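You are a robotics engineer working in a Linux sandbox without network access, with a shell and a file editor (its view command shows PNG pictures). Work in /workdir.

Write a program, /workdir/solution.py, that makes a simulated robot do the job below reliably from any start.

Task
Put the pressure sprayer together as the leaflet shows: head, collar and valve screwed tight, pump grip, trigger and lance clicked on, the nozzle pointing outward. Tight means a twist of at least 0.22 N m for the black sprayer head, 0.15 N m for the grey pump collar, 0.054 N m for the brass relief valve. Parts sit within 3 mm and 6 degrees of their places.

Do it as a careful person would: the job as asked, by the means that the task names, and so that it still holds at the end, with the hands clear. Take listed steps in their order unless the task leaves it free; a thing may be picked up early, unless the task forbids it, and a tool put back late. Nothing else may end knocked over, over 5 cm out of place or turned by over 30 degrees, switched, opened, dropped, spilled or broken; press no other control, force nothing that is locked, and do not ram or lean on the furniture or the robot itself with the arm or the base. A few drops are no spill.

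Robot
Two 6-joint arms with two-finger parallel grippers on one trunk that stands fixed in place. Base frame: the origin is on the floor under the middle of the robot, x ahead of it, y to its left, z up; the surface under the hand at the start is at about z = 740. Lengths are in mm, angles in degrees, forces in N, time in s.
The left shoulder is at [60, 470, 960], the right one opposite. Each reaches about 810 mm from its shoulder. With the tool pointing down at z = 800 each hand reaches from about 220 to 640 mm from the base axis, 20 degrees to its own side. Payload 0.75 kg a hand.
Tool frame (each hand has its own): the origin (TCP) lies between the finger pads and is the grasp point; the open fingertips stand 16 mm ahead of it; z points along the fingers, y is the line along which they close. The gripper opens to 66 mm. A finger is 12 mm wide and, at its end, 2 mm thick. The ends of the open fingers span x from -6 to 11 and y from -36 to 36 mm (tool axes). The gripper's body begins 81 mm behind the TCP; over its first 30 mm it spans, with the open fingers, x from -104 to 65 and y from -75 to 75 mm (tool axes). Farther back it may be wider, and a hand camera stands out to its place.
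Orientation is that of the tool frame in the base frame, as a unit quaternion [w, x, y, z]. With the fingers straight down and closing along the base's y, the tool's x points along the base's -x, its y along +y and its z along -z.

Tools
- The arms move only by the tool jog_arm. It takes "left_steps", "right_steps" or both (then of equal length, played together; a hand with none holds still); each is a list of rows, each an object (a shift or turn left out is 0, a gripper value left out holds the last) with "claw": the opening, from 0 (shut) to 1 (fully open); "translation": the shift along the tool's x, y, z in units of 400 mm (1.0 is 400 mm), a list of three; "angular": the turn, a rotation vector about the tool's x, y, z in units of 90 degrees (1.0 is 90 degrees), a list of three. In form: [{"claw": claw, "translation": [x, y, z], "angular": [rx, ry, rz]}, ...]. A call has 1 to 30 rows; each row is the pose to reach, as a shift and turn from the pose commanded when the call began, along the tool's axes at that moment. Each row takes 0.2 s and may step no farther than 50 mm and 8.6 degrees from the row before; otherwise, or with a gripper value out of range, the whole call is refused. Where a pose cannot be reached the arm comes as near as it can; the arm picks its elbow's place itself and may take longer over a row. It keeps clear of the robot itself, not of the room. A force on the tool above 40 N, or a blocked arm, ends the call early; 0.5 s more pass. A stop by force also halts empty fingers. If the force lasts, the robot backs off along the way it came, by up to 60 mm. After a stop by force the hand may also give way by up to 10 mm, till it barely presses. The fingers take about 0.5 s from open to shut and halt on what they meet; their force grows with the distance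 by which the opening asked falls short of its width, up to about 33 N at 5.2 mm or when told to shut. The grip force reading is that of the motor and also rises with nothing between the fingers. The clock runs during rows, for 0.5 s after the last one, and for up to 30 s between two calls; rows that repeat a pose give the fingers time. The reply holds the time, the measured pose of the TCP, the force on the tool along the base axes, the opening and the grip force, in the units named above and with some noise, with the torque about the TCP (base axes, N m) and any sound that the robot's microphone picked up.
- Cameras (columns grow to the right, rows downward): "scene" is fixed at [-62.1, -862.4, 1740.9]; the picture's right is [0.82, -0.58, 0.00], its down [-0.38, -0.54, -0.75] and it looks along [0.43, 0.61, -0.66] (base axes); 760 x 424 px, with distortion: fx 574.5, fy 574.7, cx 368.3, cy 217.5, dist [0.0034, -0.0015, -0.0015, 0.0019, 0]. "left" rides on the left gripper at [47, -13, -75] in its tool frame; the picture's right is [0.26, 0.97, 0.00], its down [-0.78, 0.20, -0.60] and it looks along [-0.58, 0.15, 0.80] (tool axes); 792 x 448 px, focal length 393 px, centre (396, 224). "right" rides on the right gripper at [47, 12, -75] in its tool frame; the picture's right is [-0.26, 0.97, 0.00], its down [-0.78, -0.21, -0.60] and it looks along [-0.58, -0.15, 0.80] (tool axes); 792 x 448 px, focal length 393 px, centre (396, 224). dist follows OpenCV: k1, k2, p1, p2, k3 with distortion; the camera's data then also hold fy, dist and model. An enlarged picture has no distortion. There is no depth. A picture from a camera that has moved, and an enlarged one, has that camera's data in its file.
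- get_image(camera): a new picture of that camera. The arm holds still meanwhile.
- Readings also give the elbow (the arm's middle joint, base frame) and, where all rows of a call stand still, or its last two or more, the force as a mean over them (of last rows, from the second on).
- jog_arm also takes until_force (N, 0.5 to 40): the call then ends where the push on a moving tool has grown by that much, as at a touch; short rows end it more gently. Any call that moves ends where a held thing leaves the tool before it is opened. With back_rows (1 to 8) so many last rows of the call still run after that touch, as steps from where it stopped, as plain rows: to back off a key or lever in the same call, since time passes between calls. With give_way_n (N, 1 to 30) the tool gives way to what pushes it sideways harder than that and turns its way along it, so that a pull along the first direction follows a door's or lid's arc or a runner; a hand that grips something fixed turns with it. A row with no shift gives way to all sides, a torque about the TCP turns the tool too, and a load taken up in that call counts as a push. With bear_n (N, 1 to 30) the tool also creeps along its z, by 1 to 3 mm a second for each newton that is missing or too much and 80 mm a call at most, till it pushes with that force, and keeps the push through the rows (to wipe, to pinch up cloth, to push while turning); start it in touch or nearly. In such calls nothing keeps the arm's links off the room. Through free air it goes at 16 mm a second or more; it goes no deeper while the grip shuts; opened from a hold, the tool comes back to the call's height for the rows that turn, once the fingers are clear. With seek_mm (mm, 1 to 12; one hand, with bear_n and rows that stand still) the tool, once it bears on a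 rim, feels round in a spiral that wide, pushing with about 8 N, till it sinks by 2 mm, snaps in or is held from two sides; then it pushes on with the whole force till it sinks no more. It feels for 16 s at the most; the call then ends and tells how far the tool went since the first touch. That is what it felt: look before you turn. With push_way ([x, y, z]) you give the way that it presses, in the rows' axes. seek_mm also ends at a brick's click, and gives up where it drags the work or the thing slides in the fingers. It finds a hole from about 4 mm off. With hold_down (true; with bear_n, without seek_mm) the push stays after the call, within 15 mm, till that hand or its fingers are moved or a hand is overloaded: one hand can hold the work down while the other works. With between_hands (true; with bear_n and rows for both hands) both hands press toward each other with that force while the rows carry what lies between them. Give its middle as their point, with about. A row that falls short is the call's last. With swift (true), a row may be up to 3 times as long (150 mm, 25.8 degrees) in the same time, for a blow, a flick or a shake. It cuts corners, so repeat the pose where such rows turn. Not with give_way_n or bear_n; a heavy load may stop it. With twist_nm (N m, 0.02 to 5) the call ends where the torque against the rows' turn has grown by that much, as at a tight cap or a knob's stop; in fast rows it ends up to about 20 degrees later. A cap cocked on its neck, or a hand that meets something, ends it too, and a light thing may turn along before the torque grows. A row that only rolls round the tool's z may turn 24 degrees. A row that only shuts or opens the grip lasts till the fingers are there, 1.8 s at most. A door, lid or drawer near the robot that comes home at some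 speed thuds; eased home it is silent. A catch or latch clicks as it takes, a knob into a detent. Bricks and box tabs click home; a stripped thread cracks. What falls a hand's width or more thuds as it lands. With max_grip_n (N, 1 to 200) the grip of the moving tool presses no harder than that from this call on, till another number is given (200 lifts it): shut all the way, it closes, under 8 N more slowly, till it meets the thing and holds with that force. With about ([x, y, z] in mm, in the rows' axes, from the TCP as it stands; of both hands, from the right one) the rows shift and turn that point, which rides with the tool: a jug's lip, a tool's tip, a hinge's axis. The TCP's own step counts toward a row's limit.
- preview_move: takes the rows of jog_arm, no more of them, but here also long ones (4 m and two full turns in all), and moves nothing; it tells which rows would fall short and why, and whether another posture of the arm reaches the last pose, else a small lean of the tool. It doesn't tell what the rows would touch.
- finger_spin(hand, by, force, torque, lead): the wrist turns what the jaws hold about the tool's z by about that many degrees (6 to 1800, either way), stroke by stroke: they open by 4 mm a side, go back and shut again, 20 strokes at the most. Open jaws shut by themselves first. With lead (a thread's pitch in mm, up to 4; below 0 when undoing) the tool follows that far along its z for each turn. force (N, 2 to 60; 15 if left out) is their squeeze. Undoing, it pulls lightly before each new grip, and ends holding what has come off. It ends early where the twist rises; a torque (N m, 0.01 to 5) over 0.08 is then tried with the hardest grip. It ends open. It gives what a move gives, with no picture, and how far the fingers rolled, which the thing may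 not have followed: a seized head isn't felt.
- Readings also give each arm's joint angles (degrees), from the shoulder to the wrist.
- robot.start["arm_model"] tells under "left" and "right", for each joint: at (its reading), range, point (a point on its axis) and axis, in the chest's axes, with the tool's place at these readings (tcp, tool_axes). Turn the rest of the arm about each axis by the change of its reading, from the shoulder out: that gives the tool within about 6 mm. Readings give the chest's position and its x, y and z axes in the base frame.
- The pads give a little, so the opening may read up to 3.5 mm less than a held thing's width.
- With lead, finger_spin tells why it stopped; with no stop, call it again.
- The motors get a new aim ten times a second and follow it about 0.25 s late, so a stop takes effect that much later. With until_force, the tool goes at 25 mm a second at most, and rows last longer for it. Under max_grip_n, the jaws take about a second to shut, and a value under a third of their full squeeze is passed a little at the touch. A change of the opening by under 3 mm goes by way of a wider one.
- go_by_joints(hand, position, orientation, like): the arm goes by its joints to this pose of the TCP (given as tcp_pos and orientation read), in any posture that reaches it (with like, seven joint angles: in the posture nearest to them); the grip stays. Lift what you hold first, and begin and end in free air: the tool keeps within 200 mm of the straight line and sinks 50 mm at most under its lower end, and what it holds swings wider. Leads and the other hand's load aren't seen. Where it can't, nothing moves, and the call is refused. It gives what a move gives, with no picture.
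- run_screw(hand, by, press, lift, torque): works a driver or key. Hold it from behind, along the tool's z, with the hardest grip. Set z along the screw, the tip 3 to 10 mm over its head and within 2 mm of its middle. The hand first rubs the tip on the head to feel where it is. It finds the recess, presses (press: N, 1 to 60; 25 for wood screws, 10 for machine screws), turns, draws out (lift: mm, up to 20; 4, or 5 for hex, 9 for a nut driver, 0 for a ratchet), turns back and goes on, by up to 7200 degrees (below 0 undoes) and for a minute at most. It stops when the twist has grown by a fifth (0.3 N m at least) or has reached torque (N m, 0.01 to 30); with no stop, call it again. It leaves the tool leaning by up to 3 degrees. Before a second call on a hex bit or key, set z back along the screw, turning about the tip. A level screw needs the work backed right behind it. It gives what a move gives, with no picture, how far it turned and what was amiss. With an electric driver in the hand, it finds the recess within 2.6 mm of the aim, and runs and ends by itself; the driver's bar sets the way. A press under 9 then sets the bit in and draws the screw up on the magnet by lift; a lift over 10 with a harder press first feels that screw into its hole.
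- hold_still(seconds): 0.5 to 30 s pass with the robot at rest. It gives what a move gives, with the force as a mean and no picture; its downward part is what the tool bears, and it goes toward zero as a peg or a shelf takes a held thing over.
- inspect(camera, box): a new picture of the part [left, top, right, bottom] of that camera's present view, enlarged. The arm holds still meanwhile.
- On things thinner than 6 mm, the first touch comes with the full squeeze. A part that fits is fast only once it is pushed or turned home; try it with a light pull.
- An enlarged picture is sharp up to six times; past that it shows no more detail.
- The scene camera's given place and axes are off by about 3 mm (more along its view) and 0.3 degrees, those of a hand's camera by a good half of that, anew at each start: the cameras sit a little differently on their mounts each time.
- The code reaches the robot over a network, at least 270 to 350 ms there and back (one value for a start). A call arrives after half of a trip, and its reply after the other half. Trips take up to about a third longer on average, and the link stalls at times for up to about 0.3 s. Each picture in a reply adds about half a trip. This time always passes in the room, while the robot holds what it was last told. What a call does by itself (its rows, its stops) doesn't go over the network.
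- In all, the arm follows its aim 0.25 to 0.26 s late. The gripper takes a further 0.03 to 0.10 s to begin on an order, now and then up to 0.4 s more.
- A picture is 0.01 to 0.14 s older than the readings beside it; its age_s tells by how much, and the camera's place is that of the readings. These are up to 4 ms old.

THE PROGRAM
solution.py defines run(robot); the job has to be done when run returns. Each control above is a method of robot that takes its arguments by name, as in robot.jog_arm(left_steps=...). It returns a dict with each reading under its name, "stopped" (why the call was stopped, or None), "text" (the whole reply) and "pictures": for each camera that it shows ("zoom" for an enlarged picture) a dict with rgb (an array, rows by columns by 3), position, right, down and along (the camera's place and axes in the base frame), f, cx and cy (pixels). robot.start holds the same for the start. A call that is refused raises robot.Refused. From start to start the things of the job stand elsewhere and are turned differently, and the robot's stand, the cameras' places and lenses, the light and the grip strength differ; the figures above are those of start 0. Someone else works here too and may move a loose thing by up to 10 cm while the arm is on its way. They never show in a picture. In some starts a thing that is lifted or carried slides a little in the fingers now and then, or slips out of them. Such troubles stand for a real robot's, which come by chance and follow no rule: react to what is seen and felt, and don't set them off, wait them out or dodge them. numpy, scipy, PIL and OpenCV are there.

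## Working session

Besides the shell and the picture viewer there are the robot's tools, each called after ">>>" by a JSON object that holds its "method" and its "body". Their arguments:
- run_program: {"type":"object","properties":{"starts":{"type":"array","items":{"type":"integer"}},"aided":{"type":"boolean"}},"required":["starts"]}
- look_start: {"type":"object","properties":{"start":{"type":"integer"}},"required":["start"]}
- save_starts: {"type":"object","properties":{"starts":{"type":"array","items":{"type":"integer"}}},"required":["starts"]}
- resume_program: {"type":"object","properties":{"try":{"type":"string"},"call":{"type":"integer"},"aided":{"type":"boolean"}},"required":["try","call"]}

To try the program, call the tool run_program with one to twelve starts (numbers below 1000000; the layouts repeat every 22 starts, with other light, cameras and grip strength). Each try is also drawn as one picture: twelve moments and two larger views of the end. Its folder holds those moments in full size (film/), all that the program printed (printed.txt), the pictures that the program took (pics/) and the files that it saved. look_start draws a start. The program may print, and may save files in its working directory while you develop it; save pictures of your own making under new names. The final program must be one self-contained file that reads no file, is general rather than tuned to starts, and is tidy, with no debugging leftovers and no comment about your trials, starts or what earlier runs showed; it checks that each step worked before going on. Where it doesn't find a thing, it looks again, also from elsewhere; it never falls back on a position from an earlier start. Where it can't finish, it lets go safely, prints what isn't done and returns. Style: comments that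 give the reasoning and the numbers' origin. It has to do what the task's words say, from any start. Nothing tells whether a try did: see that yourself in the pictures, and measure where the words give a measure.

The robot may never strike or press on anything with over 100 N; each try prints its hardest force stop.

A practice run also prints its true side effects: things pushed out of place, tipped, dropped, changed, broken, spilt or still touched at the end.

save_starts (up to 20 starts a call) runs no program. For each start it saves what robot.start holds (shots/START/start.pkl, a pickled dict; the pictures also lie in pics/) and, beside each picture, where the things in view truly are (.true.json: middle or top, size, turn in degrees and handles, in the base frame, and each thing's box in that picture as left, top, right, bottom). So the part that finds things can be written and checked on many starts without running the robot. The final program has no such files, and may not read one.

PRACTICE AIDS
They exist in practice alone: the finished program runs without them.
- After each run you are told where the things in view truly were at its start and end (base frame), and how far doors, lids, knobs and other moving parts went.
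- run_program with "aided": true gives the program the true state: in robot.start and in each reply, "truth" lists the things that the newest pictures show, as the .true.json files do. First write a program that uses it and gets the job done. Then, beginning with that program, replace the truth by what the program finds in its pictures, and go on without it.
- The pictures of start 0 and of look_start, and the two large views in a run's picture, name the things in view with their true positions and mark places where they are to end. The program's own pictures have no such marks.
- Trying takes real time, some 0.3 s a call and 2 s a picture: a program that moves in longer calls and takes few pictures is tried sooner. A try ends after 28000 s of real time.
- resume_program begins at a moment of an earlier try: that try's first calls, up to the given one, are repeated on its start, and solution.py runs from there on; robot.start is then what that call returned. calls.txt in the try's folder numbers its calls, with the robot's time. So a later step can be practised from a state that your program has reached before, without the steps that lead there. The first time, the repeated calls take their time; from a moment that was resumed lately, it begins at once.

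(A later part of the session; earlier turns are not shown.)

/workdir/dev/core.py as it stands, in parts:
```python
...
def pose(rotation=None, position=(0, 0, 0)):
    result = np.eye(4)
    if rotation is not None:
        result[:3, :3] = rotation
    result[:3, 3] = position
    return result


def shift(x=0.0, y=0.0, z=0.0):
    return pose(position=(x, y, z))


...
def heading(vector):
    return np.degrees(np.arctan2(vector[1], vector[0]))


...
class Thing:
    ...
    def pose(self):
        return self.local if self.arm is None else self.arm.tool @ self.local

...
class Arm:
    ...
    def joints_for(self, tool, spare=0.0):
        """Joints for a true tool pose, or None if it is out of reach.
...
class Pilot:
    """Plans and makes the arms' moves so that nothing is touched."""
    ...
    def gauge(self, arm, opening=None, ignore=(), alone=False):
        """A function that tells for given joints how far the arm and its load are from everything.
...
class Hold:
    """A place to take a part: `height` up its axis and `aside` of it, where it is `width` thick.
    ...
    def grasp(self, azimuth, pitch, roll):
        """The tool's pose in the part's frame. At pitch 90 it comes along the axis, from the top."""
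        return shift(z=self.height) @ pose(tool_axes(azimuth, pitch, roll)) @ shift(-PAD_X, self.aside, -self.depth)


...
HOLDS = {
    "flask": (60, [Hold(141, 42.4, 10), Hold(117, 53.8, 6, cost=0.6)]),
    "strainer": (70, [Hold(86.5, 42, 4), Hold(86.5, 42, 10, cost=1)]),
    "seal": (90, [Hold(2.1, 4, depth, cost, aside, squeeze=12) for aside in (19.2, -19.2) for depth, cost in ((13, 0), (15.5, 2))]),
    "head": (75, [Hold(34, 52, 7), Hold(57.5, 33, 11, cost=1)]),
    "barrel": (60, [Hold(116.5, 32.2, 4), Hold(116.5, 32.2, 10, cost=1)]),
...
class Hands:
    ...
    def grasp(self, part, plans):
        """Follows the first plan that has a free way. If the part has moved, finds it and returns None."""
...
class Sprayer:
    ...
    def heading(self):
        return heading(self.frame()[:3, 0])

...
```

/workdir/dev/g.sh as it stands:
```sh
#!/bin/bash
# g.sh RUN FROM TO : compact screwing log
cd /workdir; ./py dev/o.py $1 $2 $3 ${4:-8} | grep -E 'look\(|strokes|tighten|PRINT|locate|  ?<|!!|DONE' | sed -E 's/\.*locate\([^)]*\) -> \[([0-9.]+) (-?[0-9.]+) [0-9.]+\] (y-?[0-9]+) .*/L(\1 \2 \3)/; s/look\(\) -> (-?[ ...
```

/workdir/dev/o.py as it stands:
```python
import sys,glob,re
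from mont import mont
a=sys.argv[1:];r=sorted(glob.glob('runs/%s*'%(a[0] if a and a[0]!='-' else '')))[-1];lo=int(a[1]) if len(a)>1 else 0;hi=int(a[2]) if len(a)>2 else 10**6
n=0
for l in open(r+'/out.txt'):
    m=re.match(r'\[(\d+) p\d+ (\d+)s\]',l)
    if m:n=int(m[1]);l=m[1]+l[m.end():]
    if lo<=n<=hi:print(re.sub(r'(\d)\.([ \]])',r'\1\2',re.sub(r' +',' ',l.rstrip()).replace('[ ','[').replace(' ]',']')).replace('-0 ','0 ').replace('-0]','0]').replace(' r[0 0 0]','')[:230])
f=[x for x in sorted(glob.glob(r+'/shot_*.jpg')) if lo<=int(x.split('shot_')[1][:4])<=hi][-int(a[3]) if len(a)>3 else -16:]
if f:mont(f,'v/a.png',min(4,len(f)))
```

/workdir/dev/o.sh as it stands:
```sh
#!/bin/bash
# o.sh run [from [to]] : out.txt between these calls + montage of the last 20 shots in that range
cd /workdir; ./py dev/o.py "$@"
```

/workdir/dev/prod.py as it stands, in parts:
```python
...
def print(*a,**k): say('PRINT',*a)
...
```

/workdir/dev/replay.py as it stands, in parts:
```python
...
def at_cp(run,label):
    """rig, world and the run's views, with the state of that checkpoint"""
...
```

```bash
cd /workdir && f(){ dev/o.sh "$@" | grep -vE "fit\(\) -> \[|watch\(" | cut -c1-165; }; f 038_start83 54 120 0 | tail -32; grep -h "look_at(\(grip\|trigger\|lance\|valve\)" runs/038*/out.txt | sed -E 's/.*look_at\((\w+).*-> (\w+) off\[([^]]*)\] tilt([0-9.]+) yaw(-?[0-9]+).*, ([0-9.]+)\].*/\1 \3 t\4 y\5 \6/' | tr -s ' ' | sort | awk '{printf "%s%s", ($1!=p?"\n"$1": ":""), $4"/"$5"/"$7" "; p=$1}'; echo; grep -h "heard" runs/038*/out.txt | sed -E 's/.*heard: ([a-z, ]*).*/\1/' | sort | uniq -c; grep -B8 "PRINT valve" runs/038_start69/out.txt | cut -c1-170;  grep -h -A0 "seek(\|seek ->" runs/038*/out.txt | cut -c1-140
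```

```text
 barrel [478.3 168.7 805.3] t0 true [480.0, 168.0, 808.0] y105 t0
 rod [519.7 -40 817.7] t0 true [520.0, -40.0, 820.0] y-90 t0
 collar [458.3 -281.8 757.9] t1 true [459.0, -281.0, 758.0] y-166 t0
 grip [426.6 -85.8 757.6] t89 true [427.0, -85.0, 759.0] y91 t90
 valve [431.2 -22.5 752.4] t0 true [432.0, -22.0, 752.0] y-100 t0
 trigger [471 -141.8 759.6] t0 true [472.0, -141.0, 760.0] y-6 t0
 lance [629.7 -235.3 787.1] t0 true [630.0, -235.0, 789.0] y-90 t0 cpu43
54 CHECKPOINT flask call 54
54 plans plan(l c0.6 h141 pitch60 roll180 yaw-15) plan(l c0.6 h141 pitch60 roll180 yaw-30) cpu0
54 grasp(flask)
66 grasp -> plan(l c0.6 h141 pitch60 roll180 yaw-15) w41.9 q[-42 50 46 -17 96 -55]
68 put(L)
75 .settle(L tries=3) -> miss[0.9 2 -2.3] 0.7deg
75 .release(L)
81 locate([R,L]) -> [336.8 58.1 739.6] y0 true [338.0, 58.0, 815.0] y-104 t0
81 DONE flask 71s 27 calls cpu1
81 CHECKPOINT strainer call 81
81 plans plan(l c2.7 h86 pitch30 roll180 yaw90) plan(l c2.8 h86 pitch35 roll0 yaw-120) cpu0
81 grasp(strainer)
88 grasp -> plan(l c2.7 h86 pitch30 roll180 yaw90) w40.0 q[-30 67 40 -48 21 -125]
89 hold_over(L)
97 ..fit() -> flask q0.07 d[2.7 -1.4 0.1] rl
97 ..fit() -> flask q0.08 d[-0.8 13.2 0] rl
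97 ..seek()
102 ...find(flask) -> 0.54
102 .!! locate([R,L]) Trouble the sprayer is not where it stood
102 PRINT strainer: the sprayer is not where it stood
102 recover(strainer regrasp=False)
111 .locate([R,L]) -> [291.3 127.3 740.1] y0 true [293.0, 128.0, 815.0] y-103 t0
111 hold_over(L)
116 .locate([R,L]) -> [291.3 126.6 740.1] y0 true [293.0, 128.0, 815.0] y-103 t0
118 enter(L 150 flask)

grip: 0.9/t0.1/969.0 0.9/t0.7/970.0 0.1/t0.6/970.0 0.4/t0.4/970.0 0.5/t0.8/969.0 -0.1/t0.9/970.0 0.8/t0.3/970.0 0.4/t0.3/970.0 0.5/t1.0/969.0 0.3/t2.4/969.0 
lance: -0./t0.8/945.0 0.3/t0.3/945.0 -0.1/t0.5/945.0 -0.4/t0.7/945.0 -0.5/t1.1/945.0 -0.9/t1.0/945.0 -0.6/t0.7/945.0 
trigger: 0.2/t0.6/924.0 0.2/t0.6/924.0 1.4/t1.2/925.0 0.3/t1.1/924.0 0.3/t0.9/924.0 0.4/t1.2/924.0 0.5/t0.8/924.0 0./t1.3/924.0 
valve: 3.6/t0.3/929.0 0.1/t0.3/925.0 3.6/t0.2/929.0 3.6/t0.3/929.0 3.7/t0.3/929.0 0./t0.4/925.0 3.6/t1.1/929.0 3.7/t0.6/929.0 0.1/t0.2/925.0 0.1/t0.4/925.0 3.8/t0.5/929.0 -0.1/t0.5/925.0 -0.2/t0.3/925.0 -0./t0.3/925.0 3.8/t0.5/929.0 0.1/t0.4/925.0 4.1/t0.4/929.0 0.3/t0.7/925.0 0.2/t0.4/925.0 
      2 pop
     25 snap
      1 thud 
[893 p2179 1511s] ..fit() ->  head q0.28 d[ 5.9 -3.6 -0.8] r[ 0.  -0.  -5.7] rl 
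[893 p2183 1511s] ..search(head) -> False head q0.24 d[ 5.5 -1.5  0.1] r[ 0.   0.  -2.3] rl cpu2
[893 p2183 1511s] ..fit() ->  flask q0.38 d[  4.2 -17.1  -0.3] r[-0.  0. -0.] rl 
[893 p2183 1511s] ..seek()
[894 p2186 1518s] ...watch(R 380 35) ->  az22 el34 d380 
[896 p2189 1522s] ...watch(R 380 35) ->  az82 el35 d381 
[898 p2194 1522s] ...find(flask) -> 0.56  
[898 p2194 1522s] .!! locate([R,L]) Trouble the sprayer is not where it stood
[898 p2194 1522s] PRINT valve: the sprayer is not where it stood
[480 p1332 750s] .seek(collar)
--
[489 p1345 764s] .seek ->  [328.3 168.8 750.4] t1 true [328.0, 169.0, 749.0] y161 t0 
--
[893 p2183 1511s] ..seek()
--
[57 p281 120s] .seek(flask)
--
[66 p313 135s] .seek ->  [503.6 152.6 823.7] t0 true [498.0, 153.0, 824.0] y62 t0 cpu3
--
[629 p1735 1040s] .seek(valve)
--
[638 p1750 1055s] .seek ->  [ 424.2 -153.   757.3] t90 true [420.0, -152.0, 757.0] y-88 t90 cpu3
--
[653 p1842 1117s] ..seek()
--
[658 p1852 1125s] ..!! seek() Lost the sprayer lies on its side
--
[384 p1193 627s] ...seek()
--
[406 p1222 663s] .seek(head)
--
[449 p1555 866s] .!! seek(head) Lost the head is nowhere to be seen on the table
--
[681 p1838 1215s] ..seek()
--
[97 p388 204s] ..seek()
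--
[923 p2209 1603s] .seek(lance)
--
[932 p2226 1619s] .seek ->  [ 490.4 -192.4  755.8] t89 true [491.0, -192.0, 756.0] y122 t90 cpu4
--
[959 p2285 1666s] ..seek()
--
[973 p2336 1693s] ..seek()
--
[987 p2390 1719s] ..seek()
--
[498 p1382 844s] .seek(grip)
--
[507 p1396 862s] .seek ->  [640.9 -96.3 761.7] t1 true [642.0, -97.0, 764.0] y-71 t0 
--
[428 p1216 731s] .seek(collar)
--
[437 p1228 744s] .seek ->  [ 414.1 -105.5  750.1] t1 true [407.0, -105.0, 749.0] y-176 t0 
```

```bash
cd /workdir; dev/g.sh 038_start69 760 893 | cut -c1-150 | tail -50; dev/o.sh 038_start69 880 893 8 >/dev/null; cat > dev/t1.py <<'E'
from forces import *
run='038_start87'
rig,W,V=at_cp(run,'trigger');P=Pilot(rig,W);t=W.parts['trigger'];arm=rig.arms['right']
print(t.local[:3,3],t.local[:3,2],'board',W.board.local[:3,3],heading(W.board.local[:3,0]),'lance',W.parts['lance'].local[:3,3],arm.shoulder,np.degrees(arm.limits[1]))
for hold in HOLDS['trigger'][1]:
 for pitch in (60,55,50,45,40,35,30,25,20):
  for roll in (0,180):
    s=[]
    for az in range(-45,46,15):
        g=hold.grasp(az+heading((t.centre-arm.shoulder)@t.pose[:3,:3]),pitch,roll);T=t.pose@g;q=arm.joints_for(T,-2)
        s.append('   -        ' if q is None else '%4.1f/%2.0f/%4.0f'%(np.degrees(q[1]),np.degrees(q[2]),P.gauge(arm,hold.opening,[t],True)(q)))
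    if roll==0:print(hold.depth,pitch,roll,*s)
E
./py dev/t1.py; cat layouts.txt | head -5
```

```text
 L(285.6 -24.8 y29) G3.77(z929 y-126 t0)
768 S40x4 M-0.02 L(285.6 -26.5 y31) G3.21(z928 y82 t0)
780 S40x4 M0.00 L(286.5 -28.3 y32) G2.62(z928 y-73 t0)
790 S40x4 M0.00 L(286.3 -29.1 y33) G2.06(z927 y134 t0)
800 S40x4 M0.06 L(286.4 -29.7 y34) G1.50(z927 y-19 t0)
813 S40x4 M0.06 L(285.9 -31.1 y35) G1.00(z926 y-175 t0)
824 S40x4 M-0.06 L(286.4 -32.8 y36) G0.47(z926 y34 t0)
834 S40x3 M0.05 L(286.9 -33.7 y36) G0.08(z925 y-78 t0)
862 T0.08 L(287.2 -34 y36) G0.07(z925 y-111 t0)
891 T0.14
[ 722.79 -304.35  747.59] [ 0. -0.  1.] board [617.45  42.01 749.  ] 0.10129065165061012 lance [ 638.45 -258.85  750.1 ] [  60.1 -469.7  959.8] [-104.   70.]
11 60 0    -            -         65.1/41/ -25 63.7/44/ -24 65.1/41/  -9    -            -        
11 55 0    -         65.7/42/ -23 61.4/50/ -26 60.1/53/ -23 61.4/50/ -12 65.7/42/ -13    -        
11 50 0    -         63.2/49/ -25 59.1/57/ -26 57.9/60/ -18 59.1/57/ -18 63.2/49/ -15    -        
11 45 0    -         61.8/55/ -26 57.7/63/ -25 56.5/66/ -22 57.7/63/ -22 61.8/55/ -16    -        
11 40 0 69.3/42/ -24 61.1/59/ -23 57.1/67/ -23 55.8/70/ -23 57.1/67/ -23 61.1/59/ -16 69.3/42/  -4
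11 35 0 69.2/45/ -26 61.1/62/ -23 57.0/71/ -23    -         57.0/71/ -23 61.1/62/ -15 69.2/45/  -3
11 30 0 69.8/47/ -26 61.7/65/ -23 57.6/74/ -23    -         57.5/74/ -23 61.6/65/ -14 69.7/47/  -1
11 25 0    -         62.7/66/ -25 58.6/75/ -23    -         58.6/75/ -23 62.7/66/ -13    -        
11 20 0    -         64.2/67/ -24 60.1/77/ -23    -         60.1/77/ -21 64.2/67/ -14    -        
13 60 0    -         69.6/32/ -21 64.5/42/ -23 63.1/45/ -22 64.5/42/  -9 69.6/32/  -8    -        
13 55 0    -         65.2/42/ -21 61.0/51/ -24 59.7/54/ -23 60.9/51/ -12 65.2/42/ -11    -        
13 50 0    -         62.8/50/ -25 58.7/58/ -25 57.4/61/ -18 58.7/58/ -18 62.7/50/ -13    -        
13 45 0 69.8/38/ -25 61.3/55/ -24 57.3/64/ -23 56.0/66/ -21 57.3/64/ -21 61.3/55/ -14 69.7/38/  -3
13 40 0 68.9/42/ -23 60.7/59/ -23 56.7/68/ -23 55.4/71/ -23 56.6/68/ -22 60.7/60/ -14 68.8/42/  -2
13 35 0 68.8/46/ -25 60.7/63/ -23 56.6/72/ -23    -         56.6/72/ -23 60.7/63/ -13 68.7/46/  -1
13 30 0 69.4/48/ -24 61.3/65/ -23 57.2/74/ -23    -         57.2/74/ -22 61.2/65/ -12 69.3/48/   1
13 25 0    -         62.3/67/ -23 58.2/76/ -23    -         58.2/76/ -21 62.3/67/ -11    -        
13 20 0    -         63.8/67/ -23 59.7/77/ -23    -         59.7/77/ -19 63.8/68/ -13    -        
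--- 0 [280.6, 71.8, 1083.5] [437.5, -272.0, 1011.4] [0.0, -0.0, 959.9] [ -62.1 -862.4 1740.9] 574.5 392.7 (424, 760, 3) (448, 792, 3) [60.0, 470.0, 0.0]
   teal sprayer flask [446.0, 37.0, 824.0] [104.0, 104.0, 150.0] -162.0 0 [749.0, 899.0] 
   white strainer tube [355.0, -130.0, 759.0] [42.0, 42.0, 96.0] 61.0 87 [734.0, 785.0] 
   red neck seal [471.0, 232.0, 759.0] [42.0, 42.0, 4.0] -90.0 0 [757.0, 761.0] 
   brass pump barrel [686.0, 148.0, 808.0] [33.0, 33.0, 118.0] -175.0 0 [749.0, 867.0] 
```

View /workdir/v/a.png

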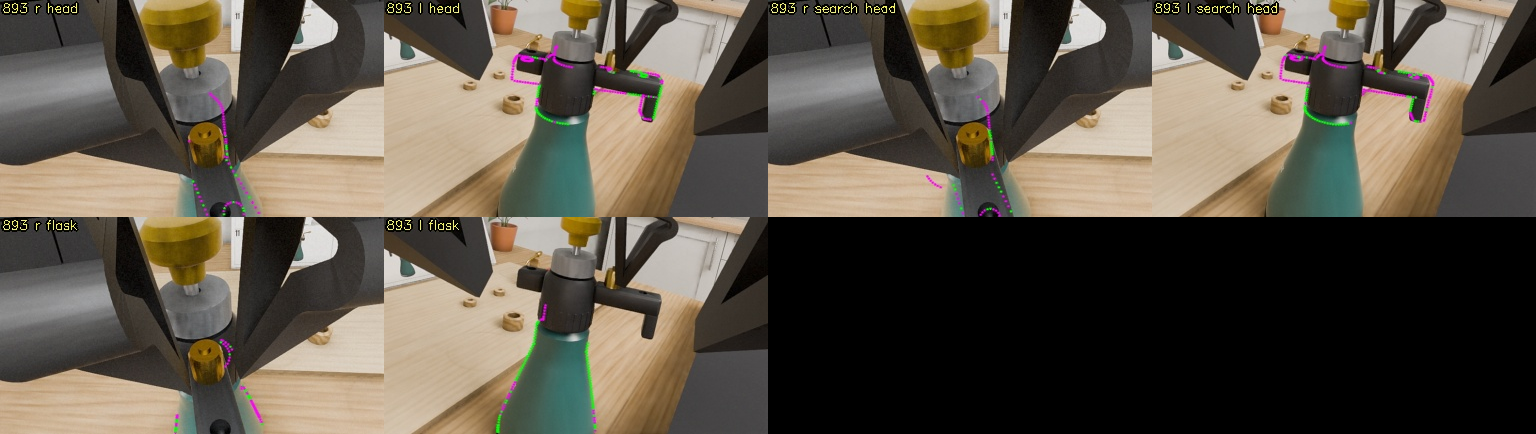

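```bash
cd /workdir && grep -A12 -e "--- 21" layouts.txt | grep -i "trigger\|lance" ; grep -i "trigger\|valve" layouts.txt | sed -E 's/.* (trigger|valve)[a-z ]*\[([^]]*)\].*/\1 \2/' | awk -F'[ ,]+' '$2>640{printf "%s %d %d; ", $1,$2,$3}'; echo; cat > dev/t1.py <<'E'
from forces import *
run='038_start87'
rig,W,V=at_cp(run,'trigger');P=Pilot(rig,W);t=W.parts['trigger'];arm=rig.arms['right']
for ign in ([t],[t,W.parts['lance']]):
 R=[]
 for hold in (Hold(16.5,20.6,13),Hold(18.5,20.6,14)):
  G=[P.gauge(arm,w,ign,True) for w in (20.6,31)]
  for pitch in range(20,71,5):
   for roll in (0,-15,15,-30,30,180):
    for az in range(-55,56,5):
        g=hold.grasp(az+heading((t.centre-arm.shoulder)@t.pose[:3,:3]),pitch,roll);T=t.pose@g;q=arm.joints_for(T,0)
        if q is not None:
            r=min(f(q) for f in G)
            if r>-3:
                q2=[arm.joints_for(T@shift(z=-b),-1) for b in (20,45)]
                r=min([r]+[G[1](x) if x is not None else -9 for x in q2])
            R.append((round(r,1),hold.depth,pitch,roll,az,np.degrees(q[1:3]).round()))
 R.sort(key=lambda r:-r[0])
 for r in R[:6]+[r for r in R if r[3]==0][:8]:print(*r)
 print()
E
./py dev/t1.py
```

```text
   red thumb trigger [714.0, -306.0, 760.0] [21.0, 21.0, 23.0] -32.0 0 [749.0, 772.0] 
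   brass spray lance [630.0, -285.0, 789.0] [66.0, 16.0, 76.0] -90.0 0 [751.0, 827.0] 
trigger 657 -86; valve 667 -135; trigger 683 -253; valve 686 -164; trigger 693 -97; valve 670 -254; trigger 671 -190; trigger 665 -363; trigger 714 -306; 
3.1 14 30 0 45 [69. 48.]
3.1 14 30 -15 45 [69. 49.]
3.1 14 30 15 45 [69. 48.]
3.1 14 30 -30 45 [68. 49.]
1.3 14 35 0 45 [68. 46.]
1.3 14 35 -15 45 [68. 47.]
3.1 14 30 0 45 [69. 48.]
1.3 14 35 0 45 [68. 46.]
0.2 14 40 0 45 [68. 43.]
-0.4 14 45 0 45 [69. 38.]
-0.8 13 35 0 45 [69. 46.]
-1.8 14 30 0 40 [66. 55.]
-2.1 13 40 0 45 [69. 42.]
-2.1 14 25 0 40 [67. 57.]

15.6 14 35 0 45 [68. 46.]
15.6 14 40 0 45 [68. 43.]
15.2 14 45 0 45 [69. 38.]
14.3 14 45 180 45 [69. 40.]
13.5 14 45 -15 45 [69. 39.]
13.3 13 40 0 45 [69. 42.]
15.6 14 35 0 45 [68. 46.]
15.6 14 40 0 45 [68. 43.]
15.2 14 45 0 45 [69. 38.]
13.3 13 40 0 45 [69. 42.]
13.1 13 35 0 45 [69. 46.]
10.5 14 50 0 40 [67. 40.]
10.4 14 35 0 40 [65. 53.]
10.0 14 45 0 40 [66. 46.]
```

```bash
cd /workdir && grep -n "CHECKPOINT rod" -A14 runs/038_start69/out.txt | cut -c1-150; n=$(grep -m1 "PRINT rod" runs/038_start69/out.txt | sed -E 's/^\[([0-9]+).*/\1/'); dev/o.sh 038_start69 $((n-12)) $n 4 >/dev/null; grep -B4 -A4 "heard: pop" runs/038_start83/out.txt | cut -c1-150; sed -n 1,200p src/20_solids.py | grep -n "^class\|^def\|    def \|\"\"\"" | cut -c1-150; grep -n "def loft" -A5 src/20_solids.py; grep -n "class Union" -A26 src/20_solids.py;  grep -n "finger_frames\|FINGER\|hand_skin\|gauge(" dev/*.py | grep -v "core.py" | cut -d: -f1 | uniq -c
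```

```text
162:[342 p1096 593s] CHECKPOINT rod call 342
163-[342 p1096 593s] plans plan(r c0.8 h133 pitch60 roll180 yaw-30) plan(r c0.8 h133 pitch60 roll180 yaw-270) cpu0
164-[342 p1096 593s] grasp(rod)
165-[344 p1102 600s] .fit() -> [rod] rod q0.64 d[ 0.8 -0.5  0.1] r[-0.3 -0.2  0. ] r 
166-[348 p1106 606s] .fit() -> [rod] rod q0.64 d[-0.   0.1  0. ] r[0.2 0.  0. ] r 
167-[354 p1113 616s] grasp -> plan(r c0.8 h133 pitch60 roll180 yaw-30) w6.4 q[ 42.  47.  55. -17.  96. -47.] 
168-[355 p1115 618s] hold_over(R)
169-[356 p1116 618s] .fit() ->  rod q0.21 d[0. 0. 0.] r[-0.   0.2  0. ] r 
170-[356 p1117 618s] .search(rod) -> False rod q0.34 d[-0.  -0.1  0.1] r[ 0.2 -0.2 -0. ] r 
171-[356 p1117 618s] !! hold_over(R) Trouble the rod is not to be seen in the fingers
172-[356 p1117 618s] PRINT rod: the rod is not to be seen in the fingers
173-[356 p1117 618s] recover(rod regrasp=False)
174-[363 p1126 630s] .watch(L 330 ignore=[flask,strainer,seal,head,barrel]) ->  az-53 el23 d328 
175-[365 p1128 630s] ..fit() -> [head] head q0.57 d[-1.2 -0.1  0. ] r[ 0.  -0.   0.1] lr 
176-[365 p1128 630s] .locate([L,R]) ->  [287.6 -22.1 740. ] y107 true [286.0, -17.0, 815.0] y-170 t0 true [292.0, -34.0, 907.0] y107 t0 
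9:def spaced(length, step):
10:    """Evenly spaced shares of a length, about `step` apart."""
15:def edge_rows(points, tangent, outward):
19:class Lathe:
20:    """A turned solid; the outline runs anticlockwise round its section, as (radius, height)."""
22:    def __init__(self, *outline):
28:    def distance(self, points):
36:    def hides(self, points, eye):
37:        """Each side is part of the cone a r + b z = c; a ray meets it where a quadratic is zero."""
53:    def circle(radius, step):
57:    def surface(self, step):
62:    def edges(self, eye, step):
85:class Hull:
86:    """The convex solid round some points."""
88:    def __init__(self, points):
98:    def distance(self, points):
99:        """Exact beside a face, and too small (so on the safe side) beyond an edge."""
102:    def hides(self, points, eye, margin=0.0):
108:    def surface(self, step):
112:    def edges(self, eye, step):
123:class Mouth:
124:    """The rim of an upright hole in some other solid: an edge to see, and nothing more."""
126:    def __init__(self, middle, radius):
129:    def distance(self, points):
132:    def hides(self, points, eye):
135:    def surface(self, step):
138:    def edges(self, eye, step):
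143:class Placed:
144:    """A solid set into a frame."""
146:    def __init__(self, solid, frame):
149:    def distance(self, points):
152:    def hides(self, points, eye, **options):
155:    def surface(self, step):
158:    def edges(self, eye, step):
164:class Union:
165:    """Several solids as one."""
167:    def __init__(self, *solids):
170:    def distance(self, points):
173:    def hides(self, points, eye, **options):
176:    def surface(self, step):
179:    def edges(self, eye, step):
183:def block(x, y, z, rounding=0.0):
184:    """A box between the given limits, its edges rounded."""
190:def tube(start, end, radius):
196:def loft(*sections):
197:    """The convex solid through rectangles, each given as z, x from, x to, y from, y to."""
196:def loft(*sections):
197-    """The convex solid through rectangles, each given as z, x from, x to, y from, y to."""
198-    return Hull([(x, y, z) for z, *limits in sections for x in limits[:2] for y in limits[2:]])
199-
200-
164:class Union:
165-    """Several solids as one."""
166-
167-    def __init__(self, *solids):
168-        self.solids = solids
169-
170-    def distance(self, points):
171-        return np.min([solid.distance(points) for solid in self.solids], axis=0)
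172-
173-    def hides(self, points, eye, **options):
174-        return np.any([solid.hides(points, eye, **options) for solid in self.solids], axis=0)
175-
176-    def surface(self, step):
177-        return np.vstack([solid.surface(step) for solid in self.solids])
178-
179-    def edges(self, eye, step):
180-        return np.vstack([solid.edges(eye, step) for solid in self.solids])
181-
182-
183-def block(x, y, z, rounding=0.0):
184-    """A box between the given limits, its edges rounded."""
185-    corners = np.array(list(itertools.product(*[(low + rounding, high - rounding) for low, high in (x, y, z)])))
186-    ways = unit(np.array(list(itertools.product((-1.0, 0.0, 1.0), repeat=3))))
187-    return Hull((corners[:, None] + rounding * ways).reshape(-1, 3))
188-
189-
190-def tube(start, end, radius):
      1 dev/lab.py
      1 dev/t1.py
```

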